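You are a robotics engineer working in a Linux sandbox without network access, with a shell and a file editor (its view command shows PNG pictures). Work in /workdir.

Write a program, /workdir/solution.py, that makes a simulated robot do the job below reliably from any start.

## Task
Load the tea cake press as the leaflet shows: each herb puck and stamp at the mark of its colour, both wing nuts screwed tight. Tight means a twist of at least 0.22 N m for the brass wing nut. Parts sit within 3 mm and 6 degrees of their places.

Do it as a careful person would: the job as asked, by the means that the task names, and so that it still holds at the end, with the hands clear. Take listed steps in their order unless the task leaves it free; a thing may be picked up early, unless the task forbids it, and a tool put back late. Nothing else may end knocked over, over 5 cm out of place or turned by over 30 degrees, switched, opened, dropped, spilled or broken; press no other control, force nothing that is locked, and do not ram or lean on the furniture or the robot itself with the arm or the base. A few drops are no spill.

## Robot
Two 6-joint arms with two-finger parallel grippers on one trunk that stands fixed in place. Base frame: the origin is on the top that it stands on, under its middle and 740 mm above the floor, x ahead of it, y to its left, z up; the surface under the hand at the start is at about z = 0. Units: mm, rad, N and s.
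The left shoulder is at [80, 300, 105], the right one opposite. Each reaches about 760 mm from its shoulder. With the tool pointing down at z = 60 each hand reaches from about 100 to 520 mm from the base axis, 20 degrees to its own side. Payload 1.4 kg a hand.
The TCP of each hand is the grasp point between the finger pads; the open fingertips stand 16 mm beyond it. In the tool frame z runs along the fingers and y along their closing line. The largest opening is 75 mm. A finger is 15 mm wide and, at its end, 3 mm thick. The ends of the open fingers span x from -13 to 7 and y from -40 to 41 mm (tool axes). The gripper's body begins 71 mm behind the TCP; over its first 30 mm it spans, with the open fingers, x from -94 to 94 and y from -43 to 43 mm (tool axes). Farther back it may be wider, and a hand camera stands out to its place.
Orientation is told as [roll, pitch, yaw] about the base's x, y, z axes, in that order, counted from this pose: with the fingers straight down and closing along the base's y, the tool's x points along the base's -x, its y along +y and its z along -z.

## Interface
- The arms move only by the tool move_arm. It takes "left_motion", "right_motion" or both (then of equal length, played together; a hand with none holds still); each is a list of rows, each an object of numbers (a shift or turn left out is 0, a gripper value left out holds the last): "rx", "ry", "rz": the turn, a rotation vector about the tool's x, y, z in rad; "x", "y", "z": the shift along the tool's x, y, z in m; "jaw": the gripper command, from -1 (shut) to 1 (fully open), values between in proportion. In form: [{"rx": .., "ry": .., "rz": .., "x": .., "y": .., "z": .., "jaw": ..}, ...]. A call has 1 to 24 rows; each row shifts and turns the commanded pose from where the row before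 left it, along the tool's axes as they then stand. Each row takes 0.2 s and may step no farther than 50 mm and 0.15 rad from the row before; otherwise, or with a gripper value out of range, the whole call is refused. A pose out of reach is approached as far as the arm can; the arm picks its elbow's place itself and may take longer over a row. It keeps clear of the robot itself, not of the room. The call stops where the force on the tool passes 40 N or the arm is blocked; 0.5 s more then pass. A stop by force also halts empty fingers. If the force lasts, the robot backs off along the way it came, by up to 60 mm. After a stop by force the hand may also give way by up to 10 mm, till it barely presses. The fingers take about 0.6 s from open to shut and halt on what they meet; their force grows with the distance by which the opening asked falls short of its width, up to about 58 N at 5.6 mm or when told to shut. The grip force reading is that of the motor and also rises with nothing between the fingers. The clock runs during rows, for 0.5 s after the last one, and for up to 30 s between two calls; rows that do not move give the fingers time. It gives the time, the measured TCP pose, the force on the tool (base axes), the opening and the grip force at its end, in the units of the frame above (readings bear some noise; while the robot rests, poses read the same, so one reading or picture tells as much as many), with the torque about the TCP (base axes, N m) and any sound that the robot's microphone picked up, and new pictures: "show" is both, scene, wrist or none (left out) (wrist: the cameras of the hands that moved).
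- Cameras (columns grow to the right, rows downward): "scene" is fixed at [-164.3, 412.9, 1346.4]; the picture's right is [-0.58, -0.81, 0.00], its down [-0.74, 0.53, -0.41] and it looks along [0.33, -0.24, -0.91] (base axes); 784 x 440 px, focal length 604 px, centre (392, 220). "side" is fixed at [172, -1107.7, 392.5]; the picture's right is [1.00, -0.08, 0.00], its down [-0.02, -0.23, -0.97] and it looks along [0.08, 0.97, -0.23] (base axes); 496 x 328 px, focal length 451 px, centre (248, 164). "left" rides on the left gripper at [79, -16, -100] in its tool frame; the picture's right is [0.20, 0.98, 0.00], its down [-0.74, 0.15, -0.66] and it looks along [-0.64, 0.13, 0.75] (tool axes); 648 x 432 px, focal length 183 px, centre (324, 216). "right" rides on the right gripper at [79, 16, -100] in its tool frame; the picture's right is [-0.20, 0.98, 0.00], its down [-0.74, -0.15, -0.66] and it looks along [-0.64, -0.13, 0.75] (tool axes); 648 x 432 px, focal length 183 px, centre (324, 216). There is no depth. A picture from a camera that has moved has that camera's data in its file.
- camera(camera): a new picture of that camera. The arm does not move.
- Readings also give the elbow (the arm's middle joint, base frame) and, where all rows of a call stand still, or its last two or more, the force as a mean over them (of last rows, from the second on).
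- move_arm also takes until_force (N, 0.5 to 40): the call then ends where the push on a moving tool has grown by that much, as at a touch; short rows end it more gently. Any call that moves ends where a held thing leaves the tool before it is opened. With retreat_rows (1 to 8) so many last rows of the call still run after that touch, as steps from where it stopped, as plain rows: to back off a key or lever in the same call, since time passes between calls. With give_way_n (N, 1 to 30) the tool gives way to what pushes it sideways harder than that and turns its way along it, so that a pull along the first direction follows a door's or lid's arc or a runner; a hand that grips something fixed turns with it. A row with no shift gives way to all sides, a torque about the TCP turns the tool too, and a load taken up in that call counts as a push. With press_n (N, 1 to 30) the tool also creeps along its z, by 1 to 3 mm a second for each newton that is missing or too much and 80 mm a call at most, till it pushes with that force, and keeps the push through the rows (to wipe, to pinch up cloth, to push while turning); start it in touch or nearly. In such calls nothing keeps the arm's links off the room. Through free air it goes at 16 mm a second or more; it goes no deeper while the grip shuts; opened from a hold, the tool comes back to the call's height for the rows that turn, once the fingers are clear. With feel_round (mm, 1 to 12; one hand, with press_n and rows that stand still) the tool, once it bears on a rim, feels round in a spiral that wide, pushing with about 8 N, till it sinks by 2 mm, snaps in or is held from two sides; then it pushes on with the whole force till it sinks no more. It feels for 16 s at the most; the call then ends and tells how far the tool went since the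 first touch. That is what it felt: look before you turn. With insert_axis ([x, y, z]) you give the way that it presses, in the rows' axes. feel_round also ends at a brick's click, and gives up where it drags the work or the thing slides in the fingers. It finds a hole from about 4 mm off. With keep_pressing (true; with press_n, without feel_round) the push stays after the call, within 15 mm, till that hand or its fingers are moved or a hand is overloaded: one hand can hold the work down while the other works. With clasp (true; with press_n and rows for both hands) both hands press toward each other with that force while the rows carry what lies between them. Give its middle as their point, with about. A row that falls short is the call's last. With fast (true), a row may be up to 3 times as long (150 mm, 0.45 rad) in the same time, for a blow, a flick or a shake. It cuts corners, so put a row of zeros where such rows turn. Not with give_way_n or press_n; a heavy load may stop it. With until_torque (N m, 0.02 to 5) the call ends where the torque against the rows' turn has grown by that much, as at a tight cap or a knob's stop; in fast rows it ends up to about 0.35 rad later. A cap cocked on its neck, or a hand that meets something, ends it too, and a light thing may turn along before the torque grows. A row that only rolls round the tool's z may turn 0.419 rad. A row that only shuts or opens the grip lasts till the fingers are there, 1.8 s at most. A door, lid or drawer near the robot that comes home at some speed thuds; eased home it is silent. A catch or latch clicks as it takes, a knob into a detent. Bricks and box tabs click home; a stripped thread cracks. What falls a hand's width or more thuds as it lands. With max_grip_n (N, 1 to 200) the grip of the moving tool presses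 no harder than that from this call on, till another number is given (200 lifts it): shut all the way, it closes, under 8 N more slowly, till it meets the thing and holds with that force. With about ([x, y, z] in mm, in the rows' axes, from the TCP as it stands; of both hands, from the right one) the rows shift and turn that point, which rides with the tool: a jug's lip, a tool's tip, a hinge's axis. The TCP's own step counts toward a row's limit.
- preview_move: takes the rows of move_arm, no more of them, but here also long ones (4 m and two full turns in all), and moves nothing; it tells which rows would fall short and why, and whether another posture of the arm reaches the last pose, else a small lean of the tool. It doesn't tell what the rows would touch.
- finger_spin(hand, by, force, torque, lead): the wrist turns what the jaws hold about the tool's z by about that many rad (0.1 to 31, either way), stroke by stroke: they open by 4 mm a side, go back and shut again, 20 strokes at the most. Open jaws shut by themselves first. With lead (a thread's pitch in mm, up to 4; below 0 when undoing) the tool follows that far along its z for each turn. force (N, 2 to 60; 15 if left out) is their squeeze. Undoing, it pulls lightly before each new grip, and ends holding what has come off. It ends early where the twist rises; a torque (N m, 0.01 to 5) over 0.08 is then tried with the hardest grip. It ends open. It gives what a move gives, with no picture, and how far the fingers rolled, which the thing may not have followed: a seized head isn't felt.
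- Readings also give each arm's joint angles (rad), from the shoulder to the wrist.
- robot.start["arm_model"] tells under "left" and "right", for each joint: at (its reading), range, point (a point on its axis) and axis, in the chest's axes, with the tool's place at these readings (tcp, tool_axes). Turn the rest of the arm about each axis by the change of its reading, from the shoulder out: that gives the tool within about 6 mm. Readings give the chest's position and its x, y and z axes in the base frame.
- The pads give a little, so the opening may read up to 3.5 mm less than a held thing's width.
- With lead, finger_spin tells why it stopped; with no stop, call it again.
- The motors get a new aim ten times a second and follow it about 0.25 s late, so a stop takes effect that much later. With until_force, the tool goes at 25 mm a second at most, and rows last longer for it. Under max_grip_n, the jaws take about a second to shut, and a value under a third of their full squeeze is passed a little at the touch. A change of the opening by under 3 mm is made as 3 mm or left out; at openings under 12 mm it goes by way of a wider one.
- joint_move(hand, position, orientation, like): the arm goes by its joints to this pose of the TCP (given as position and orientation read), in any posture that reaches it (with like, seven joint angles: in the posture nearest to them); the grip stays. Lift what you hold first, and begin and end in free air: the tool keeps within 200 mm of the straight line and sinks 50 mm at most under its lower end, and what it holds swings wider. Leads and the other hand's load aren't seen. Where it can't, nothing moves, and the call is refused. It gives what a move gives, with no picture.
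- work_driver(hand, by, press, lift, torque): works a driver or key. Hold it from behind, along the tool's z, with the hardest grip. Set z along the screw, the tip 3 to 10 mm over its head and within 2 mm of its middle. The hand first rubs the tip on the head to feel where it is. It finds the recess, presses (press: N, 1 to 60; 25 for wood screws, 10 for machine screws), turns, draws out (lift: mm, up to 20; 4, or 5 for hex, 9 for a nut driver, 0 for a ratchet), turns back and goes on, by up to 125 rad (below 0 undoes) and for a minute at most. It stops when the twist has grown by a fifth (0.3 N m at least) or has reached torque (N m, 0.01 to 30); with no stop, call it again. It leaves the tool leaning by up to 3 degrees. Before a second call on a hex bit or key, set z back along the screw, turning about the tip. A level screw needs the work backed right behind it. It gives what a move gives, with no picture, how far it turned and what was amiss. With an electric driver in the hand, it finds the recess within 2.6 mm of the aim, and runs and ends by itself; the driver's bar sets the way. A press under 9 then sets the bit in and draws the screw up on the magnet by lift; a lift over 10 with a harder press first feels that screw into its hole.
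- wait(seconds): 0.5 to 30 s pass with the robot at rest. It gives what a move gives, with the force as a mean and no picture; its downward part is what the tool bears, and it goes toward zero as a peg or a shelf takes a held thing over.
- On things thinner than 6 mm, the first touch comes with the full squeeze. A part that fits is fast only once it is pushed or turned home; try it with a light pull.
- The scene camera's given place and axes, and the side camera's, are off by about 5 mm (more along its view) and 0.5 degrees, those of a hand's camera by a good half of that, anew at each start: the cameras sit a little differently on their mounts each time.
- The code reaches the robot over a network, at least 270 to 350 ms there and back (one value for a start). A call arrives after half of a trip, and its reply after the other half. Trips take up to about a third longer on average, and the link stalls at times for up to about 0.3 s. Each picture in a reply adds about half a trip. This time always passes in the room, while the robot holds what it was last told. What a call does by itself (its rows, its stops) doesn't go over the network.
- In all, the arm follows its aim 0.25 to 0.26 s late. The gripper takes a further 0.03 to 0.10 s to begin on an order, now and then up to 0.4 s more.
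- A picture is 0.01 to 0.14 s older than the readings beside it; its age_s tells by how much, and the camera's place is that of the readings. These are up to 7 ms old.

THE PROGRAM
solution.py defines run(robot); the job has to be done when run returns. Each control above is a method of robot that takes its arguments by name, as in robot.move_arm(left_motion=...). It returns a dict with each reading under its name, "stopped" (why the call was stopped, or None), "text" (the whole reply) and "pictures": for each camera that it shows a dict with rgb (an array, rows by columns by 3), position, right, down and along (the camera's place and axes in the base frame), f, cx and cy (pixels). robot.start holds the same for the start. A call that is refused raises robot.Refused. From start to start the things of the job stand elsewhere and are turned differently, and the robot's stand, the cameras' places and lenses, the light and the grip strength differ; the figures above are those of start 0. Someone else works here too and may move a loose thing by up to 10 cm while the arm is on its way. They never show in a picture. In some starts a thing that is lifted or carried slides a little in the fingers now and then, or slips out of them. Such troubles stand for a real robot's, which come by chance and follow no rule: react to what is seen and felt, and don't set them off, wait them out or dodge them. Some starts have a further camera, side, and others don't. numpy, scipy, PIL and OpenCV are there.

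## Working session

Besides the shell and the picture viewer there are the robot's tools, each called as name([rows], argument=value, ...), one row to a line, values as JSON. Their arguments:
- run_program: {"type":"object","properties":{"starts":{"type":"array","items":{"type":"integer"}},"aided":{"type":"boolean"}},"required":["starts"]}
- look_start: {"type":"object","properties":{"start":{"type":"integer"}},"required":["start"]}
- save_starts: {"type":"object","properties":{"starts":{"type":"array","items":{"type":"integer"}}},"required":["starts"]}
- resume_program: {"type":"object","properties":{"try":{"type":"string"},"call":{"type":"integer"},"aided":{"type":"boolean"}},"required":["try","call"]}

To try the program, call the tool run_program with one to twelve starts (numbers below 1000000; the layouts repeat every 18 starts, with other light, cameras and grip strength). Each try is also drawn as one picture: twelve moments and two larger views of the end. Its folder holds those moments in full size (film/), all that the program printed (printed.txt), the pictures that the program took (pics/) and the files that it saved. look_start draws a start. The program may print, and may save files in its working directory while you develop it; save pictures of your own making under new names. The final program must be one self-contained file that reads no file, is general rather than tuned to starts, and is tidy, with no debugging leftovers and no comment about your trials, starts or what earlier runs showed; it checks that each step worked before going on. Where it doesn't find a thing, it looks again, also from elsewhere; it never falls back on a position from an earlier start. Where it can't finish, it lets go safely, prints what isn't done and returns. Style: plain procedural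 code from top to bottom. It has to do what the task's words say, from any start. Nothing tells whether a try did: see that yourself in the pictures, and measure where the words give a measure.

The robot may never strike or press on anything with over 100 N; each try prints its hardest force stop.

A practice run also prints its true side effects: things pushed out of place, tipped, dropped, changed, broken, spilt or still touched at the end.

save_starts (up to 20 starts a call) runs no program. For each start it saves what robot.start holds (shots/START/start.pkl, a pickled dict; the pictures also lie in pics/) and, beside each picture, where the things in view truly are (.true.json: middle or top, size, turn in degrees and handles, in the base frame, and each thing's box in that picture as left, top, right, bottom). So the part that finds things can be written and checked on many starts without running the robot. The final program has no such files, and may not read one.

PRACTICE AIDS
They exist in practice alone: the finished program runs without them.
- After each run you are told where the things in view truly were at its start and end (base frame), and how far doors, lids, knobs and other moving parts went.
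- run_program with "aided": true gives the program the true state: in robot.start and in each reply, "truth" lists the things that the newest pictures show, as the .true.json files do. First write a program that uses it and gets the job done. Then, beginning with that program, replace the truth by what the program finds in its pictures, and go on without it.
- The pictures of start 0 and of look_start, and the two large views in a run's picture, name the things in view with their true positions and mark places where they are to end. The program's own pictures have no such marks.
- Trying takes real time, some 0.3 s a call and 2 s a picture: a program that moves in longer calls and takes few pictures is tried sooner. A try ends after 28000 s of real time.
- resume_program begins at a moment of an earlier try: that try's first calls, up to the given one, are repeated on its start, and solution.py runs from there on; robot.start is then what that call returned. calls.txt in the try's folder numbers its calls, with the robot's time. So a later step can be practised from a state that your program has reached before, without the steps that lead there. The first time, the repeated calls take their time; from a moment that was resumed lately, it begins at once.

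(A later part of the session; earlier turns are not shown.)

run_program(starts=[312,153,316,308,39,20,330,331,332,333,334,335])

```text
start 312: the program ran to its end; ended at 997 s after 417 calls; force stops 0; side effects: none; picture: runs/042_start312/film.png
truly, at the start (base frame, mm): press bed middle [271.0, 82.0, 59.0], turned -161.0 degrees; mould ring middle [181.0, 495.0, 25.0], turned -90.0 degrees; hawthorn puck middle [252.0, 329.0, 16.0], turned -90.0 degrees; red stamp middle [283.0, -155.0, 27.0], turned -87.0 degrees; mould ring middle [176.0, 431.0, 25.0], turned -113.0 degrees; chrysanthemum puck middle [252.0, 495.0, 16.0], turned -90.0 degrees; yellow stamp middle [305.0, -209.0, 27.0], turned 86.0 degrees; mould ring middle [181.0, 329.0, 25.0], turned -90.0 degrees; mint puck middle [252.0, 412.0, 16.0], turned -90.0 degrees; green stamp middle [262.0, -84.0, 27.0], turned 23.0 degrees; press beam middle [314.0, 412.0, 15.0], turned -90.0 degrees; black collar middle [191.0, -132.0, 15.0], turned -87.0 degrees; black collar middle [250.0, -274.0, 15.0], turned -18.0 degrees; brass wing nut middle [188.0, -69.0, 20.0], turned -177.0 degrees; brass wing nut middle [198.0, -249.0, 20.0], turned -177.0 degrees; mould board middle [241.0, 412.0, 6.0], turned -90.0 degrees
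truly, at the end (base frame, mm): press bed middle [271.0, 82.0, 59.0], turned -161.0 degrees; mould ring middle [271.0, 82.0, 35.0], turned 89.0 degrees; hawthorn puck middle [322.0, 99.0, 32.0], turned -80.0 degrees; red stamp middle [322.0, 99.0, 59.0], turned -8.0 degrees; mould ring middle [322.0, 99.0, 35.0], turned 88.0 degrees; chrysanthemum puck middle [270.0, 83.0, 32.0], turned -169.0 degrees; yellow stamp middle [271.0, 82.0, 59.0], turned -127.0 degrees; mould ring middle [220.0, 65.0, 35.0], turned -108.0 degrees; mint puck middle [221.0, 65.0, 32.0], turned -163.0 degrees; green stamp middle [220.0, 65.0, 59.0], turned 160.0 degrees; press beam middle [271.0, 82.0, 85.0], turned -162.0 degrees; black collar middle [368.0, 114.0, 99.0], turned 142.0 degrees; black collar middle [174.0, 50.0, 98.0], turned -20.0 degrees; brass wing nut middle [367.0, 114.0, 118.0], turned -173.0 degrees; brass wing nut middle [174.0, 50.0, 117.0], turned -171.0 degrees; mould board middle [241.0, 412.0, 6.0], turned -90.0 degrees
Mishap at 342 s: the beam slipped out of the fingers.
Mishap at 483 s: the nut slipped out of the fingers.
The press is loaded and both wing nuts are tight.
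calls 417 pics 150 real 1153 s cpu 56 clock 996.8

start 153: the program ran to its end; ended at 912 s after 389 calls; force stops 0; side effects: none; picture: runs/042_start153/film.png
truly, at the start (base frame, mm): press bed middle [240.0, 153.0, 59.0], turned 170.0 degrees; mould ring middle [224.0, 546.0, 25.0], turned -86.0 degrees; hawthorn puck middle [306.0, 385.0, 16.0], turned -86.0 degrees; red stamp middle [359.0, -113.0, 27.0], turned 178.0 degrees; mould ring middle [230.0, 463.0, 25.0], turned -86.0 degrees; chrysanthemum puck middle [295.0, 551.0, 16.0], turned -86.0 degrees; yellow stamp middle [328.0, -206.0, 27.0], turned -15.0 degrees; mould ring middle [235.0, 381.0, 25.0], turned -86.0 degrees; mint puck middle [283.0, 497.0, 16.0], turned -78.0 degrees; green stamp middle [317.0, -29.0, 27.0], turned -143.0 degrees; press beam middle [363.0, 472.0, 15.0], turned -86.0 degrees; black collar middle [207.0, -92.0, 15.0], turned 111.0 degrees; black collar middle [302.0, -94.0, 15.0], turned 79.0 degrees; brass wing nut middle [206.0, -10.0, 20.0], turned 159.0 degrees; brass wing nut middle [263.0, -207.0, 20.0], turned -173.0 degrees; mould board middle [290.0, 467.0, 6.0], turned -86.0 degrees
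truly, at the end (base frame, mm): press bed middle [240.0, 153.0, 59.0], turned 170.0 degrees; mould ring middle [187.0, 161.0, 35.0], turned -155.0 degrees; hawthorn puck middle [293.0, 143.0, 32.0], turned -117.0 degrees; red stamp middle [293.0, 143.0, 59.0], turned -133.0 degrees; mould ring middle [240.0, 152.0, 35.0], turned 83.0 degrees; chrysanthemum puck middle [241.0, 152.0, 32.0], turned 174.0 degrees; yellow stamp middle [240.0, 152.0, 59.0], turned 36.0 degrees; mould ring middle [293.0, 143.0, 35.0], turned 118.0 degrees; mint puck middle [187.0, 161.0, 32.0], turned -171.0 degrees; green stamp middle [187.0, 161.0, 58.0], turned -130.0 degrees; press beam middle [240.0, 152.0, 84.0], turned 170.0 degrees; black collar middle [340.0, 134.0, 99.0], turned 70.0 degrees; black collar middle [139.0, 170.0, 98.0], turned 149.0 degrees; brass wing nut middle [139.0, 171.0, 117.0], turned -4.0 degrees; brass wing nut middle [340.0, 135.0, 118.0], turned -85.0 degrees; mould board middle [290.0, 467.0, 6.0], turned -86.0 degrees
The press is loaded and both wing nuts are tight.
calls 389 pics 145 real 1120 s cpu 39 clock 912.2

start 316: the program ran to its end; ended at 790 s after 359 calls; force stops 0; side effects: none; picture: runs/042_start316/film.png
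truly, at the start (base frame, mm): press bed middle [280.0, 177.0, 59.0], turned -7.0 degrees; mould ring middle [224.0, 559.0, 25.0], turned 43.0 degrees; hawthorn puck middle [310.0, 426.0, 16.0], turned -7.0 degrees; red stamp middle [373.0, -119.0, 27.0], turned 10.0 degrees; mould ring middle [231.0, 466.0, 25.0], turned -86.0 degrees; chrysanthemum puck middle [297.0, 553.0, 16.0], turned -86.0 degrees; yellow stamp middle [304.0, -217.0, 27.0], turned -84.0 degrees; mould ring middle [237.0, 383.0, 25.0], turned -86.0 degrees; mint puck middle [306.0, 501.0, 16.0], turned -67.0 degrees; green stamp middle [364.0, -43.0, 27.0], turned -104.0 degrees; press beam middle [364.0, 474.0, 15.0], turned -86.0 degrees; black collar middle [295.0, -57.0, 15.0], turned 85.0 degrees; black collar middle [275.0, -147.0, 15.0], turned 91.0 degrees; brass wing nut middle [305.0, -14.0, 20.0], turned 148.0 degrees; brass wing nut middle [236.0, -187.0, 20.0], turned 166.0 degrees; mould board middle [291.0, 470.0, 6.0], turned -86.0 degrees
truly, at the end (base frame, mm): press bed middle [280.0, 177.0, 59.0], turned -7.0 degrees; mould ring middle [281.0, 177.0, 35.0], turned -66.0 degrees; hawthorn puck middle [227.0, 183.0, 32.0], turned -74.0 degrees; red stamp middle [226.0, 183.0, 59.0], turned 26.0 degrees; mould ring middle [226.0, 183.0, 35.0], turned -172.0 degrees; chrysanthemum puck middle [280.0, 177.0, 32.0], turned -165.0 degrees; yellow stamp middle [281.0, 176.0, 59.0], turned -159.0 degrees; mould ring middle [334.0, 171.0, 35.0], turned -116.0 degrees; mint puck middle [334.0, 170.0, 32.0], turned -115.0 degrees; green stamp middle [334.0, 171.0, 58.0], turned -165.0 degrees; press beam middle [280.0, 177.0, 85.0], turned 173.0 degrees; black collar middle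 [382.0, 165.0, 98.0], turned 126.0 degrees; black collar middle [180.0, 189.0, 99.0], turned -138.0 degrees; brass wing nut middle [382.0, 165.0, 117.0], turned 31.0 degrees; brass wing nut middle [179.0, 189.0, 118.0], turned 167.0 degrees; mould board middle [291.0, 470.0, 6.0], turned -86.0 degrees
The press is loaded and both wing nuts are tight.
calls 359 pics 133 real 972 s cpu 34 clock 789.5

start 308: the program ran to its end; ended at 940 s after 420 calls; force stops 0; side effects: none; picture: runs/042_start308/film.png
truly, at the start (base frame, mm): press bed middle [257.0, 182.0, 59.0], turned 135.0 degrees; mould ring middle [242.0, 566.0, 25.0], turned 9.0 degrees; hawthorn puck middle [318.0, 437.0, 16.0], turned -169.0 degrees; red stamp middle [319.0, -144.0, 27.0], turned -20.0 degrees; mould ring middle [236.0, 495.0, 25.0], turned -83.0 degrees; chrysanthemum puck middle [296.0, 586.0, 16.0], turned -83.0 degrees; yellow stamp middle [338.0, -222.0, 27.0], turned -95.0 degrees; mould ring middle [246.0, 412.0, 25.0], turned -83.0 degrees; mint puck middle [314.0, 513.0, 16.0], turned -34.0 degrees; green stamp middle [364.0, -67.0, 27.0], turned 142.0 degrees; press beam middle [368.0, 511.0, 15.0], turned -83.0 degrees; black collar middle [292.0, -92.0, 15.0], turned 70.0 degrees; black collar middle [209.0, -164.0, 15.0], turned 155.0 degrees; brass wing nut middle [263.0, -44.0, 20.0], turned 175.0 degrees; brass wing nut middle [264.0, -235.0, 20.0], turned 39.0 degrees; mould board middle [296.0, 502.0, 6.0], turned -83.0 degrees
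truly, at the end (base frame, mm): press bed middle [257.0, 182.0, 59.0], turned 135.0 degrees; mould ring middle [219.0, 220.0, 35.0], turned -93.0 degrees; hawthorn puck middle [295.0, 144.0, 32.0], turned 118.0 degrees; red stamp middle [295.0, 144.0, 59.0], turned 25.0 degrees; mould ring middle [257.0, 182.0, 35.0], turned -52.0 degrees; chrysanthemum puck middle [257.0, 182.0, 32.0], turned -173.0 degrees; yellow stamp middle [256.0, 182.0, 59.0], turned 142.0 degrees; mould ring middle [295.0, 144.0, 35.0], turned -39.0 degrees; mint puck middle [219.0, 219.0, 32.0], turned -94.0 degrees; green stamp middle [219.0, 220.0, 59.0], turned 164.0 degrees; press beam middle [257.0, 182.0, 85.0], turned 135.0 degrees; black collar middle [328.0, 109.0, 99.0], turned 96.0 degrees; black collar middle [185.0, 254.0, 98.0], turned -90.0 degrees; brass wing nut middle [185.0, 254.0, 117.0], turned 62.0 degrees; brass wing nut middle [329.0, 109.0, 118.0], turned 3.0 degrees; mould board middle [296.0, 502.0, 6.0], turned -83.0 degrees
Mishap at 453 s: the nut is not where or how it was.
Mishap at 467 s: the nut is not where or how it was.
The press is loaded and both wing nuts are tight.
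calls 420 pics 155 real 1090 s cpu 48 clock 939.7

start 39: the program ran to its end; ended at 1024 s after 366 calls; force stops 0; side effects: none; picture: runs/042_start39/film.png
truly, at the start (base frame, mm): press bed middle [279.0, 140.0, 59.0], turned -3.0 degrees; mould ring middle [234.0, 441.0, 25.0], turned -90.0 degrees; hawthorn puck middle [305.0, 275.0, 16.0], turned -90.0 degrees; red stamp middle [367.0, -192.0, 27.0], turned -95.0 degrees; mould ring middle [234.0, 358.0, 25.0], turned -90.0 degrees; chrysanthemum puck middle [307.0, 460.0, 16.0], turned 160.0 degrees; yellow stamp middle [311.0, -324.0, 27.0], turned 49.0 degrees; mould ring middle [234.0, 275.0, 25.0], turned -90.0 degrees; mint puck middle [307.0, 367.0, 16.0], turned 77.0 degrees; green stamp middle [341.0, -138.0, 27.0], turned -90.0 degrees; press beam middle [367.0, 358.0, 15.0], turned -90.0 degrees; black collar middle [277.0, -213.0, 15.0], turned -128.0 degrees; black collar middle [404.0, -239.0, 7.0], turned 180.0 degrees; brass wing nut middle [283.0, -105.0, 20.0], turned 150.0 degrees; brass wing nut middle [236.0, -307.0, 20.0], turned 102.0 degrees; mould board middle [294.0, 358.0, 6.0], turned -90.0 degrees
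truly, at the end (base frame, mm): press bed middle [279.0, 140.0, 59.0], turned -3.0 degrees; mould ring middle [333.0, 138.0, 35.0], turned -115.0 degrees; hawthorn puck middle [225.0, 143.0, 32.0], turned -127.0 degrees; red stamp middle [227.0, 143.0, 59.0], turned -65.0 degrees; mould ring middle [279.0, 140.0, 35.0], turned -154.0 degrees; chrysanthemum puck middle [280.0, 139.0, 32.0], turned 56.0 degrees; yellow stamp middle [279.0, 140.0, 59.0], turned 116.0 degrees; mould ring middle [226.0, 143.0, 35.0], turned -131.0 degrees; mint puck middle [332.0, 138.0, 32.0], turned 54.0 degrees; green stamp middle [334.0, 138.0, 59.0], turned -24.0 degrees; press beam middle [279.0, 139.0, 85.0], turned 177.0 degrees; black collar middle [177.0, 145.0, 99.0], turned -93.0 degrees; black collar middle [381.0, 135.0, 99.0], turned -105.0 degrees; brass wing nut middle [301.0, 68.0, 11.0], turned -84.0 degrees; brass wing nut middle [178.0, 146.0, 118.0], turned 38.0 degrees; mould board middle [294.0, 358.0, 6.0], turned -90.0 degrees
Mishap at 61 s: the ring is not where or how it was.
Mishap at 702 s: the nut is not on its post.
Mishap at 800 s: the nut is not where or how it was.
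Mishap at 804 s: the nut is not where or how it was.
Mishap at 906 s: the nut is not where or how it was.
Stopped: the nut has fallen over where it cannot be gripped. Not done: screwing on nut 2, tightening nut 2 to 0.25 N m, tightening nut 1 to 0.45 N m, tightening nut 2 to 0.45 N m, tightening nut 1 to 0.45 N m.
calls 366 pics 176 real 1148 s cpu 208 clock 1023.6

start 20: the program ran to its end; ended at 884 s after 404 calls; force stops 0; side effects: none; picture: runs/042_start20/film.png
truly, at the start (base frame, mm): press bed middle [257.0, 182.0, 59.0], turned 135.0 degrees; mould ring middle [242.0, 566.0, 25.0], turned 9.0 degrees; hawthorn puck middle [318.0, 437.0, 16.0], turned -169.0 degrees; red stamp middle [319.0, -144.0, 27.0], turned -20.0 degrees; mould ring middle [236.0, 495.0, 25.0], turned -83.0 degrees; chrysanthemum puck middle [296.0, 586.0, 16.0], turned -83.0 degrees; yellow stamp middle [338.0, -222.0, 27.0], turned -95.0 degrees; mould ring middle [246.0, 412.0, 25.0], turned -83.0 degrees; mint puck middle [314.0, 513.0, 16.0], turned -34.0 degrees; green stamp middle [364.0, -67.0, 27.0], turned 142.0 degrees; press beam middle [368.0, 511.0, 15.0], turned -83.0 degrees; black collar middle [292.0, -92.0, 15.0], turned 70.0 degrees; black collar middle [209.0, -164.0, 15.0], turned 155.0 degrees; brass wing nut middle [263.0, -44.0, 20.0], turned 175.0 degrees; brass wing nut middle [264.0, -235.0, 20.0], turned 39.0 degrees; mould board middle [296.0, 502.0, 6.0], turned -83.0 degrees
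truly, at the end (base frame, mm): press bed middle [257.0, 182.0, 59.0], turned 135.0 degrees; mould ring middle [220.0, 220.0, 35.0], turned -97.0 degrees; hawthorn puck middle [296.0, 143.0, 32.0], turned 114.0 degrees; red stamp middle [296.0, 143.0, 59.0], turned 8.0 degrees; mould ring middle [257.0, 181.0, 35.0], turned -57.0 degrees; yellow stamp middle [257.0, 180.0, 59.0], turned -38.0 degrees; mould ring middle [296.0, 143.0, 35.0], turned -36.0 degrees; mint puck middle [221.0, 220.0, 32.0], turned -103.0 degrees; green stamp middle [220.0, 220.0, 59.0], turned 160.0 degrees; press beam middle [256.0, 182.0, 85.0], turned 135.0 degrees; black collar middle [328.0, 109.0, 99.0], turned 105.0 degrees; black collar middle [185.0, 255.0, 98.0], turned -88.0 degrees; brass wing nut middle [185.0, 254.0, 117.0], turned 62.0 degrees; brass wing nut middle [329.0, 109.0, 118.0], turned 65.0 degrees; mould board middle [296.0, 502.0, 6.0], turned -83.0 degrees; stamp board middle [295.0, -138.0, 6.0], turned -95.0 degrees
The press is loaded and both wing nuts are tight.
calls 404 pics 150 real 1081 s cpu 40 clock 883.9

start 330: the program ran to its end; ended at 874 s after 401 calls; force stops 0; side effects: none; picture: runs/042_start330/film.png
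truly, at the start (base frame, mm): press bed middle [271.0, 82.0, 59.0], turned -161.0 degrees; mould ring middle [181.0, 495.0, 25.0], turned -90.0 degrees; hawthorn puck middle [252.0, 329.0, 16.0], turned -90.0 degrees; red stamp middle [283.0, -155.0, 27.0], turned -87.0 degrees; mould ring middle [176.0, 431.0, 25.0], turned -113.0 degrees; chrysanthemum puck middle [252.0, 495.0, 16.0], turned -90.0 degrees; yellow stamp middle [305.0, -209.0, 27.0], turned 86.0 degrees; mould ring middle [181.0, 329.0, 25.0], turned -90.0 degrees; mint puck middle [252.0, 412.0, 16.0], turned -90.0 degrees; green stamp middle [262.0, -84.0, 27.0], turned 23.0 degrees; press beam middle [314.0, 412.0, 15.0], turned -90.0 degrees; black collar middle [191.0, -132.0, 15.0], turned -87.0 degrees; black collar middle [250.0, -274.0, 15.0], turned -18.0 degrees; brass wing nut middle [188.0, -69.0, 20.0], turned -177.0 degrees; brass wing nut middle [198.0, -249.0, 20.0], turned -177.0 degrees; mould board middle [241.0, 412.0, 6.0], turned -90.0 degrees
truly, at the end (base frame, mm): press bed middle [271.0, 82.0, 59.0], turned -161.0 degrees; mould ring middle [220.0, 65.0, 35.0], turned -132.0 degrees; red stamp middle [323.0, 100.0, 59.0], turned -44.0 degrees; mould ring middle [271.0, 82.0, 35.0], turned 60.0 degrees; chrysanthemum puck middle [271.0, 82.0, 32.0], turned 170.0 degrees; yellow stamp middle [271.0, 83.0, 59.0], turned 133.0 degrees; mould ring middle [322.0, 100.0, 35.0], turned 135.0 degrees; mint puck middle [220.0, 65.0, 32.0], turned -167.0 degrees; green stamp middle [219.0, 65.0, 58.0], turned -32.0 degrees; press beam middle [271.0, 82.0, 85.0], turned -162.0 degrees; black collar middle [367.0, 114.0, 99.0], turned -23.0 degrees; black collar middle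 [174.0, 50.0, 98.0], turned -25.0 degrees; brass wing nut middle [367.0, 114.0, 118.0], turned -171.0 degrees; brass wing nut middle [174.0, 49.0, 117.0], turned -176.0 degrees; mould board middle [241.0, 412.0, 6.0], turned -90.0 degrees; stamp board middle [233.0, -157.0, 6.0], turned -87.0 degrees
The press is loaded and both wing nuts are tight.
calls 401 pics 142 real 998 s cpu 41 clock 874.1

start 331: the program ran to its end; ended at 896 s after 396 calls; force stops 0; side effects: none; picture: runs/042_start331/film.png
truly, at the start (base frame, mm): press bed middle [311.0, 202.0, 59.0], turned 18.0 degrees; mould ring middle [236.0, 539.0, 25.0], turned -81.0 degrees; hawthorn puck middle [326.0, 357.0, 16.0], turned 52.0 degrees; red stamp middle [365.0, -97.0, 27.0], turned 67.0 degrees; mould ring middle [249.0, 457.0, 25.0], turned -81.0 degrees; chrysanthemum puck middle [298.0, 533.0, 16.0], turned -26.0 degrees; yellow stamp middle [376.0, -184.0, 27.0], turned -119.0 degrees; mould ring middle [263.0, 376.0, 25.0], turned -81.0 degrees; mint puck middle [320.0, 469.0, 16.0], turned -81.0 degrees; green stamp middle [369.0, -1.0, 27.0], turned -7.0 degrees; press beam middle [381.0, 479.0, 15.0], turned -81.0 degrees; black collar middle [263.0, -219.0, 7.0], turned 56.0 degrees; black collar middle [329.0, -39.0, 15.0], turned -94.0 degrees; brass wing nut middle [274.0, 4.0, 20.0], turned 90.0 degrees; brass wing nut middle [275.0, -138.0, 20.0], turned 2.0 degrees; mould board middle [309.0, 467.0, 6.0], turned -81.0 degrees
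truly, at the end (base frame, mm): press bed middle [311.0, 202.0, 59.0], turned 18.0 degrees; mould ring middle [362.0, 220.0, 35.0], turned -108.0 degrees; red stamp middle [260.0, 186.0, 59.0], turned -4.0 degrees; mould ring middle [312.0, 202.0, 35.0], turned -154.0 degrees; chrysanthemum puck middle [310.0, 202.0, 32.0], turned -100.0 degrees; yellow stamp middle [312.0, 203.0, 59.0], turned -26.0 degrees; mould ring middle [260.0, 186.0, 35.0], turned -134.0 degrees; mint puck middle [361.0, 219.0, 32.0], turned -103.0 degrees; green stamp middle [362.0, 220.0, 58.0], turned -8.0 degrees; press beam middle [310.0, 203.0, 85.0], turned -162.0 degrees; black collar middle [407.0, 234.0, 98.0], turned 63.0 degrees; black collar middle [214.0, 172.0, 99.0], turned -87.0 degrees; brass wing nut middle [408.0, 234.0, 117.0], turned 21.0 degrees; brass wing nut middle [214.0, 171.0, 118.0], turned -52.0 degrees; mould board middle [309.0, 467.0, 6.0], turned -81.0 degrees; stamp board middle [318.0, -66.0, 6.0], turned -98.0 degrees
Mishap at 74 s: the ring is not where or how it was.
The press is loaded and both wing nuts are tight.
calls 396 pics 149 real 1063 s cpu 43 clock 896.2

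start 332: the program ran to its end; ended at 934 s after 437 calls; force stops 0; side effects: none; picture: runs/042_start332/film.png
truly, at the start (base frame, mm): press bed middle [218.0, 80.0, 59.0], turned -25.0 degrees; mould ring middle [181.0, 445.0, 25.0], turned -90.0 degrees; hawthorn puck middle [246.0, 297.0, 16.0], turned 17.0 degrees; red stamp middle [271.0, -236.0, 27.0], turned -73.0 degrees; mould ring middle [179.0, 340.0, 25.0], turned -1.0 degrees; chrysanthemum puck middle [259.0, 429.0, 16.0], turned -37.0 degrees; yellow stamp middle [299.0, -317.0, 27.0], turned -86.0 degrees; mould ring middle [172.0, 255.0, 25.0], turned -56.0 degrees; mint puck middle [252.0, 362.0, 16.0], turned -90.0 degrees; green stamp middle [265.0, -142.0, 27.0], turned 82.0 degrees; press beam middle [314.0, 362.0, 15.0], turned -90.0 degrees; black collar middle [169.0, -218.0, 15.0], turned -9.0 degrees; black collar middle [278.0, -356.0, 15.0], turned 4.0 degrees; brass wing nut middle [176.0, -133.0, 20.0], turned 167.0 degrees; brass wing nut middle [207.0, -307.0, 20.0], turned -130.0 degrees; stamp board middle [243.0, -240.0, 6.0], turned -86.0 degrees
truly, at the end (base frame, mm): press bed middle [218.0, 80.0, 59.0], turned -25.0 degrees; mould ring middle [217.0, 80.0, 35.0], turned 158.0 degrees; hawthorn puck middle [169.0, 103.0, 32.0], turned -49.0 degrees; red stamp middle [169.0, 102.0, 59.0], turned -123.0 degrees; mould ring middle [169.0, 102.0, 35.0], turned -106.0 degrees; chrysanthemum puck middle [217.0, 79.0, 32.0], turned -119.0 degrees; yellow stamp middle [217.0, 81.0, 59.0], turned -20.0 degrees; mould ring middle [266.0, 57.0, 35.0], turned -90.0 degrees; mint puck middle [267.0, 57.0, 32.0], turned -136.0 degrees; green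 stamp middle [266.0, 57.0, 58.0], turned 128.0 degrees; press beam middle [217.0, 81.0, 85.0], turned 155.0 degrees; black collar middle [125.0, 123.0, 99.0], turned 84.0 degrees; black collar middle [310.0, 37.0, 98.0], turned 120.0 degrees; brass wing nut middle [310.0, 37.0, 117.0], turned -164.0 degrees; brass wing nut middle [125.0, 123.0, 118.0], turned -27.0 degrees; mould board middle [241.0, 362.0, 6.0], turned -90.0 degrees
The press is loaded and both wing nuts are tight.
calls 437 pics 153 real 1105 s cpu 47 clock 933.4

start 333: the program ran to its end; ended at 847 s after 389 calls; force stops 0; side effects: none; picture: runs/042_start333/film.png
truly, at the start (base frame, mm): press bed middle [240.0, 153.0, 59.0], turned 170.0 degrees; mould ring middle [224.0, 546.0, 25.0], turned -86.0 degrees; hawthorn puck middle [306.0, 385.0, 16.0], turned -86.0 degrees; red stamp middle [359.0, -113.0, 27.0], turned 178.0 degrees; mould ring middle [230.0, 463.0, 25.0], turned -86.0 degrees; chrysanthemum puck middle [295.0, 551.0, 16.0], turned -86.0 degrees; yellow stamp middle [328.0, -206.0, 27.0], turned -15.0 degrees; mould ring middle [235.0, 381.0, 25.0], turned -86.0 degrees; mint puck middle [283.0, 497.0, 16.0], turned -78.0 degrees; green stamp middle [317.0, -29.0, 27.0], turned -143.0 degrees; press beam middle [363.0, 472.0, 15.0], turned -86.0 degrees; black collar middle [207.0, -92.0, 15.0], turned 111.0 degrees; black collar middle [302.0, -94.0, 15.0], turned 79.0 degrees; brass wing nut middle [206.0, -10.0, 20.0], turned 159.0 degrees; brass wing nut middle [263.0, -207.0, 20.0], turned -173.0 degrees; mould board middle [290.0, 467.0, 6.0], turned -86.0 degrees
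truly, at the end (base frame, mm): press bed middle [240.0, 153.0, 59.0], turned 170.0 degrees; mould ring middle [186.0, 162.0, 35.0], turned -159.0 degrees; red stamp middle [294.0, 144.0, 59.0], turned -141.0 degrees; mould ring middle [240.0, 153.0, 35.0], turned 81.0 degrees; chrysanthemum puck middle [239.0, 153.0, 32.0], turned 167.0 degrees; yellow stamp middle [240.0, 152.0, 59.0], turned 36.0 degrees; mould ring middle [294.0, 144.0, 35.0], turned 113.0 degrees; mint puck middle [186.0, 163.0, 32.0], turned -170.0 degrees; green stamp middle [187.0, 162.0, 59.0], turned -130.0 degrees; press beam middle [239.0, 153.0, 85.0], turned 170.0 degrees; black collar middle [340.0, 134.0, 99.0], turned 78.0 degrees; black collar middle [140.0, 170.0, 98.0], turned 157.0 degrees; brass wing nut middle [139.0, 171.0, 117.0], turned 35.0 degrees; brass wing nut middle [340.0, 135.0, 118.0], turned -20.0 degrees; mould board middle [290.0, 467.0, 6.0], turned -86.0 degrees; stamp board middle [292.0, -113.0, 6.0], turned -83.0 degrees
Mishap at 142 s: the puck is not where or how it was.
Mishap at 146 s: the puck is not where or how it was.
The press is loaded and both wing nuts are tight.
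calls 389 pics 140 real 974 s cpu 37 clock 847.3

start 334: the program ran to its end; ended at 1449 s after 536 calls; force stops 0; side effects: none; picture: runs/042_start334/film.png
truly, at the start (base frame, mm): press bed middle [280.0, 177.0, 59.0], turned -7.0 degrees; mould ring middle [224.0, 559.0, 25.0], turned 43.0 degrees; hawthorn puck middle [310.0, 426.0, 16.0], turned -7.0 degrees; red stamp middle [373.0, -119.0, 27.0], turned 10.0 degrees; mould ring middle [231.0, 466.0, 25.0], turned -86.0 degrees; chrysanthemum puck middle [297.0, 553.0, 16.0], turned -86.0 degrees; yellow stamp middle [304.0, -217.0, 27.0], turned -84.0 degrees; mould ring middle [237.0, 383.0, 25.0], turned -86.0 degrees; mint puck middle [306.0, 501.0, 16.0], turned -67.0 degrees; green stamp middle [364.0, -43.0, 27.0], turned -104.0 degrees; press beam middle [364.0, 474.0, 15.0], turned -86.0 degrees; black collar middle [295.0, -57.0, 15.0], turned 85.0 degrees; black collar middle [275.0, -147.0, 15.0], turned 91.0 degrees; brass wing nut middle [305.0, -14.0, 20.0], turned 148.0 degrees; brass wing nut middle [236.0, -187.0, 20.0], turned 166.0 degrees; mould board middle [291.0, 470.0, 6.0], turned -86.0 degrees
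truly, at the end (base frame, mm): press bed middle [280.0, 177.0, 59.0], turned -7.0 degrees; mould ring middle [335.0, 171.0, 35.0], turned -4.0 degrees; red stamp middle [226.0, 182.0, 59.0], turned 36.0 degrees; mould ring middle [280.0, 176.0, 35.0], turned 177.0 degrees; yellow stamp middle [279.0, 176.0, 59.0], turned -172.0 degrees; mould ring middle [226.0, 183.0, 35.0], turned -155.0 degrees; green stamp middle [335.0, 171.0, 58.0], turned -160.0 degrees; press beam middle [280.0, 178.0, 85.0], turned 173.0 degrees; black collar middle [382.0, 164.0, 98.0], turned -102.0 degrees; black collar middle [179.0, 190.0, 99.0], turned -5.0 degrees; brass wing nut middle [382.0, 165.0, 117.0], turned 30.0 degrees; brass wing nut middle [179.0, 189.0, 118.0], turned 171.0 degrees; mould board middle [291.0, 470.0, 6.0], turned -86.0 degrees; stamp board middle [296.0, -109.0, 6.0], turned -104.0 degrees
Mishap at 273 s: the stamp did not go in.
Mishap at 679 s: the nut is not on its post.
Mishap at 778 s: the nut is not where or how it was.
The press is loaded and both wing nuts are tight.
calls 536 pics 250 real 1709 s cpu 262 clock 1448.5

start 335: the program ran to its end; ended at 903 s after 429 calls; force stops 0; side effects: none; picture: runs/042_start335/film.png
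truly, at the start (base frame, mm): press bed middle [171.0, 103.0, 59.0], turned 179.0 degrees; mould ring middle [208.0, 464.0, 25.0], turned -101.0 degrees; hawthorn puck middle [247.0, 287.0, 16.0], turned -101.0 degrees; red stamp middle [286.0, -140.0, 27.0], turned -98.0 degrees; mould ring middle [202.0, 400.0, 25.0], turned 154.0 degrees; chrysanthemum puck middle [278.0, 450.0, 16.0], turned -101.0 degrees; yellow stamp middle [304.0, -202.0, 27.0], turned 108.0 degrees; mould ring middle [177.0, 300.0, 25.0], turned -101.0 degrees; mint puck middle [262.0, 369.0, 16.0], turned -101.0 degrees; green stamp middle [306.0, -44.0, 27.0], turned -18.0 degrees; press beam middle [323.0, 357.0, 15.0], turned -101.0 degrees; black collar middle [156.0, -145.0, 15.0], turned -50.0 degrees; black collar middle [245.0, -234.0, 15.0], turned -67.0 degrees; brass wing nut middle [202.0, -83.0, 20.0], turned -139.0 degrees; brass wing nut middle [144.0, -269.0, 14.0], turned 36.0 degrees; press leaflet middle [503.0, -133.0, 133.0], turned -91.0 degrees
truly, at the end (base frame, mm): press bed middle [171.0, 103.0, 59.0], turned 179.0 degrees; mould ring middle [117.0, 104.0, 35.0], turned -151.0 degrees; hawthorn puck middle [225.0, 103.0, 32.0], turned -101.0 degrees; red stamp middle [226.0, 101.0, 59.0], turned -57.0 degrees; mould ring middle [172.0, 103.0, 35.0], turned -47.0 degrees; chrysanthemum puck middle [172.0, 103.0, 32.0], turned 167.0 degrees; yellow stamp middle [172.0, 104.0, 59.0], turned 164.0 degrees; mould ring middle [225.0, 101.0, 35.0], turned 117.0 degrees; mint puck middle [117.0, 103.0, 32.0], turned 178.0 degrees; green stamp middle [117.0, 104.0, 58.0], turned 51.0 degrees; press beam middle [170.0, 103.0, 85.0], turned 179.0 degrees; black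 collar middle [273.0, 100.0, 99.0], turned 16.0 degrees; black collar middle [69.0, 106.0, 98.0], turned -70.0 degrees; brass wing nut middle [273.0, 101.0, 118.0], turned -3.0 degrees; brass wing nut middle [69.0, 106.0, 117.0], turned 160.0 degrees; mould board middle [251.0, 371.0, 6.0], turned -101.0 degrees
The press is loaded and both wing nuts are tight.
calls 429 pics 142 real 1022 s cpu 47 clock 903.2
```

```bash
cd /workdir && n=$(grep "not on its post" runs/042_start39/trace.txt | cut -d' ' -f1); awk -v n=$n '$1>=n-22 && $1<=n+2' runs/042_start39/trace.txt | grep -v landmark | cut -c1-200; echo; n=$(grep "not on its post" runs/042_start334/trace.txt | cut -d' ' -f1); awk -v n=$n '$1>=n-18 && $1<=n+2' runs/042_start334/trace.txt | grep -v landmark | cut -c1-200
```

```text
291 > move_arm right 1 {'max_grip_n': 58} [298.6 -120.3 39.4] F [-0.9 -0.6 1.3] Mz 0.03 gap 3.90 58.70 
291 gripped nut 3.90 [0.4 -0.1 -0.6 | 0.2 0.2 0.1]
292 > move_arm right 2  [299.3 -120.1 58.0] F [-0.8 -0.8 -2.5] Mz 0.02 gap 3.90 58.60 
293 > move_arm right 18  [233.9 6.6 46.2] F [-2.6 -4.3 -1.9] Mz -0.02 gap 3.90 58.90 
293 held nut 0.45 1.00 0.83 [-0.5 0.1 -0.3 | -0.0 -0.1 0.5]
293 slid nut 0.45 [-0.5 0.0 -0.6 | -0.0 0.1 0.8]
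294 > move_arm right 3 {'until_force': 12} [233.6 9.6 34.5] F [1.6 2.2 7.9] Mz 0.02 gap 3.90 59.30 
295 > move_arm right 1  [233.2 8.7 32.9] F [-0.9 -0.8 0.8] Mz 0.04 gap 33.10 0.00 
296 > move_arm right 2  [234.2 8.6 60.3] F [-0.4 -0.6 -1.9] Mz 0.02 gap 33.10 0.00 
298 > move_arm right 23  [200.5 -451.4 173.3] F [-1.8 2.0 -2.3] Mz 0.00 gap 33.10 0.10 
299 > move_arm left 24  [324.3 172.5 140.2] F [1.5 -0.7 -0.5] Mz 0.02 gap 40.20 0.00 
300 > move_arm left 14  [216.5 1.7 66.5] F [0.5 -0.1 0.8] Mz 0.00 gap 40.20 0.00 
300 part nut None 0.46 1.00 1.00 [5.8 4.9 0.7 | -1.0 0.4 3.4]
300 form {'nut tilted by 90 degrees': np.float64(0.13), 'nut tilted by 140 degrees': np.float64(0.3), 'nut tilted by 180 degrees': np.float64(0.4)}
301 > move_arm left 2  [221.1 9.3 45.5] F [0.7 0.7 0.7] Mz 0.00 gap 40.20 0.20 
301 part nut None 0.42 1.00 1.00 [0.7 0.1 -0.2 | -0.2 -0.2 -3.3]
301 form {'nut tilted by 90 degrees': np.float64(0.09), 'nut tilted by 140 degrees': np.float64(0.17), 'nut tilted by 180 degrees': np.float64(0.32)}
302 > move_arm left 2  [219.9 9.6 20.7] F [-0.3 3.7 0.3] Mz 0.04 gap 40.20 0.10 
303 > move_arm left 1 {'max_grip_n': 58} [220.7 9.9 21.1] F [-0.1 0.4 0.1] Mz 0.02 gap 18.70 59.20 
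303 gripped nut 18.70 [0.3 -0.0 -0.2 | 0.3 0.1 -0.0]
304 > move_arm left 2  [220.9 9.3 39.2] F [-0.6 0.5 -2.5] Mz 0.02 gap 18.70 58.80 
305 > move_arm left 24  [285.8 82.9 169.2] F [-1.6 1.3 -1.0] Mz -0.04 gap 18.70 59.00 
306 > move_arm left 13  [380.9 131.2 148.7] F [2.4 -0.5 0.1] Mz -0.02 gap 18.70 58.90 
306 held nut 0.48 1.00 0.66 [0.6 -0.0 1.0 | -0.2 -0.1 -0.3]
306 slid nut 0.48 [0.2 -0.1 1.8 | -0.1 0.2 -0.3]
306 ERR [-1.8 0.6 24.4 | 0.5 -0.0 -0.3]
307 > move_arm left 2  [381.0 131.2 140.2] F [2.1 0.1 0.5] Mz -0.01 gap 18.70 59.00 
307 held nut 0.41 1.00 0.66 [0.6 0.0 0.9 | -0.1 0.0 -0.5]
307 slid nut 0.41 [0.4 -0.0 1.5 | -0.1 -0.1 -0.6]
307 ERR [-1.3 0.4 15.1 | 0.2 0.2 -0.1]
308 > move_arm left 2  [381.7 132.2 140.8] F [-1.4 0.3 -1.5] Mz -0.01 gap 18.70 59.20 
308 held nut 0.41 1.00 0.66 [0.9 0.1 0.6 | -0.1 -0.1 -0.5]
308 slid nut 0.41 [0.9 0.1 0.6 | -0.1 -0.4 -0.6]
308 ERR [-0.1 -0.0 15.7 | 0.1 0.0 0.0]
309 > move_arm left 3 {'until_force': 12} [382.4 132.1 134.2] F [3.2 -0.6 4.3] Mz 0.02 gap 18.70 59.20 
309 held nut 0.39 1.00 0.66 [0.7 0.1 0.8 | -0.1 -0.3 -0.6]
309 slid nut 0.39 [0.7 0.1 1.0 | -0.1 -0.8 -0.8]
309 ERR [-0.5 -0.8 9.6 | -0.1 0.1 -0.0]
309 inserted 0.97 1.10 [0.0 0.0 0.0]
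310 > move_arm left 1  [381.9 131.6 133.8] F [3.7 -0.3 6.3] Mz 0.03 gap 18.70 59.10 
311 > move_arm left 6 {'until_torque': 0.25} [379.4 131.5 135.5] F [-1.8 2.1 2.5] Mz 0.04 gap 18.70 59.20 
312 > move_arm left 1  [379.3 131.7 135.7] F [2.7 -1.2 1.3] Mz -0.02 gap 59.70 0.00 
313 > move_arm left 3 {'fast': True} [385.0 131.3 131.1] F [0.5 -1.0 0.2] Mz 0.01 gap 59.70 0.00 
313 nut 0.09 [0.3 -0.8 0.1 | 0.0 0.0 9.8] [103.2 -1.3 115.4] 0.22 0.17
313 nut 0.11 [0.3 0.7 -0.1 | -0.0 0.0 0.3] [99.0 -0.6 115.1] 0.22 0.17
313 MISHAP the nut is not on its post
314 > move_arm left 2  [385.0 131.5 167.7] F [0.9 -0.8 -1.1] Mz 0.03 gap 59.70 0.00 
315 > move_arm left 23  [361.7 149.4 170.3] F [2.0 -0.5 0.9] Mz 0.04 gap 74.90 0.10 
315 sits nut 0.06 1.00 [-0.1 0.6 -0.3 | -0.1 -0.0 5.7]

285 > move_arm left 21  [299.0 -20.8 73.7] F [1.8 -2.2 0.5] Mz 0.00 gap 38.90 0.00 
285 part nut None 0.62 1.00 1.00 [0.7 0.2 -0.2 | 0.2 -0.3 1.2]
286 > move_arm left 2  [302.5 -22.0 56.5] F [-1.2 0.5 1.0] Mz 0.02 gap 38.90 0.00 
286 part nut None 0.64 1.00 1.00 [0.2 0.2 -0.2 | 0.3 0.5 -0.8]
287 > move_arm left 2  [303.2 -19.4 27.8] F [0.0 -0.2 0.5] Mz -0.02 gap 38.90 0.10 
288 > move_arm left 1  [302.9 -19.5 28.3] F [-0.9 0.9 -0.6] Mz -0.04 gap 38.90 0.00 
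289 > move_arm left 1 {'max_grip_n': 58} [302.7 -19.9 28.2] F [1.3 0.1 0.4] Mz 0.00 gap 18.40 56.20 
289 gripped nut 18.40 [0.3 -0.0 0.9 | -0.1 -0.2 -0.3]
290 > move_arm left 2  [303.2 -19.9 47.0] F [-0.8 -0.4 -1.6] Mz 0.05 gap 18.40 56.00 
291 > move_arm left 16  [382.4 163.2 151.3] F [2.2 -1.4 0.0] Mz 0.04 gap 18.30 56.20 
291 held nut 0.12 0.36 0.64 [1.1 0.9 0.9 | -0.2 0.2 -0.2]
291 slid nut 0.11 [0.0 0.7 2.1 | -0.2 2.2 -2.7]
291 ERR [0.3 0.8 25.5 | 0.5 0.2 0.2]
292 > move_arm left 2  [382.3 161.6 144.7] F [2.9 -1.0 5.1] Mz -0.01 gap 18.30 55.70 
292 held nut 0.11 0.26 0.64 [1.2 0.7 1.2 | -0.1 0.4 -0.5]
292 slid nut 0.11 [-0.6 -0.0 4.0 | -0.0 0.2 -4.6]
292 ERR [1.7 -0.8 19.6 | 0.5 -0.7 -0.1]
293 > move_arm left 2  [382.6 163.1 143.2] F [-1.8 -0.7 9.4] Mz 0.00 gap 18.30 56.80 
293 held nut 0.11 0.26 0.64 [1.5 0.4 1.2 | -0.0 0.6 -0.9]
293 slid nut 0.08 [2.5 0.1 -0.1 | -0.0 1.8 -7.1]
293 ERR [1.7 -0.6 18.9 | 0.1 -0.9 -0.1]
294 > move_arm left 2  [382.7 162.9 141.9] F [1.0 -2.0 13.6] Mz 0.03 gap 18.40 56.30 
294 held nut 0.07 0.32 0.64 [1.5 0.1 1.1 | -0.0 0.3 -0.2]
294 slid nut 0.13 [1.2 -0.1 2.6 | 0.0 0.6 -6.2]
294 ERR [1.9 -1.3 18.0 | -0.1 -0.3 -0.2]
295 > move_arm left 3 {'until_force': 12} [382.7 162.9 142.4] F [-4.9 0.5 4.2] Mz -0.02 gap 18.40 56.00 stopped in row 3 (left hand): the force on the tool changed by as much as was asked; the command
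295 held nut 0.11 0.19 0.64 [1.8 -0.7 0.7 | 0.1 0.6 0.3]
295 slid nut 0.12 [1.7 0.0 1.0 | 0.1 2.6 -6.5]
295 ERR [2.0 -1.4 18.0 | -0.2 -1.4 -0.1]
295 inserted 2.45 9.48 [0.0 0.0 0.0]
296 > move_arm left 2  [382.3 163.4 143.3] F [-3.8 -0.1 -3.7] Mz -0.01 gap 18.40 56.20 
296 held nut 0.13 0.29 0.64 [-0.1 0.4 -0.3 | -0.1 0.5 -0.5]
296 slid nut 0.10 [1.1 -0.3 2.4 | 0.1 0.2 -8.3]
296 ERR [1.9 -1.4 18.1 | -0.4 -0.4 -0.1]
297 > move_arm left 2  [381.3 164.8 146.1] F [3.2 -2.8 1.7] Mz 0.02 gap 18.40 56.20 
297 held nut 0.09 0.19 0.64 [1.8 -0.1 0.7 | 0.1 0.7 -0.1]
297 slid nut 0.15 [-2.1 0.0 5.5 | -0.0 1.4 -3.7]
297 ERR [0.6 -1.4 20.8 | -0.1 -0.7 -0.1]
298 > move_arm left 2  [372.9 172.5 148.0] F [3.4 -1.7 1.4] Mz 0.01 gap 18.40 55.80 
298 held nut 0.13 0.31 0.64 [1.8 -0.2 1.0 | 0.0 0.1 -0.2]
298 slid nut 0.50 [-1.6 0.1 -9.3 | -0.1 0.0 -0.5]
298 ERR [-14.2 0.5 13.5 | 0.1 1.9 -0.3]
299 > move_arm left 3 {'until_force': 20} [379.8 167.3 147.6] F [-4.2 2.7 -3.1] Mz -0.01 gap 18.40 55.70 
299 held nut 0.45 0.90 0.74 [0.2 -0.1 -0.1 | -0.1 -0.1 0.3]
299 slid nut 0.45 [0.5 -0.0 -0.4 | -0.1 -0.2 0.3]
299 ERR [-5.2 2.0 12.9 | 0.2 0.5 0.4]
299 inserted 3.11 4.43 [-3.0 1.6 6.0]
300 > move_arm left 1  [379.8 167.4 147.3] F [2.3 -0.9 3.6] Mz -0.02 gap 18.40 56.40 
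301 > move_arm left 6 {'until_torque': 0.25} [383.2 166.2 147.1] F [-1.5 0.1 1.2] Mz 0.06 gap 18.40 56.20 
302 > move_arm left 1  [382.7 165.7 147.6] F [0.6 -1.3 0.6] Mz 0.02 gap 59.50 0.10 
303 > move_arm left 2 {'fast': True} [377.0 169.2 137.5] F [1.6 -0.6 0.4] Mz -0.01 gap 59.50 0.10 
303 nut 0.09 [0.4 -2.3 -0.7 | 0.0 0.0 -0.2] [96.4 3.3 117.8] 0.22 0.17
303 nut 0.09 [0.6 -0.5 -0.8 | 0.0 0.0 -1.0] [96.3 3.1 117.7] 0.22 0.17
303 MISHAP the nut is not on its post
304 > move_arm left 2  [377.4 171.1 170.7] F [-3.6 1.5 -1.8] Mz 0.02 gap 59.50 0.10 
305 > move_arm left 5  [374.8 163.8 169.9] F [-1.7 0.7 -1.4] Mz -0.03 gap 74.50 0.10 
305 sits nut 0.04 1.00 [2.2 -1.0 3.7 | 0.2 0.2 0.1]
```

```bash
cd /workdir && python t_crop.py 042_start39:301 042_start39:301:n 042_start39:306 042_start39:306:n 042_start39:309 042_start39:309:n 042_start39:313 042_start39:313:n 042_start334:286 042_start334:286:n 042_start334:291 042_start334:291:n 042_start334:298 042_start334:298:n 042_start334:299 042_start334:303:n
```

```text
(no output)
```

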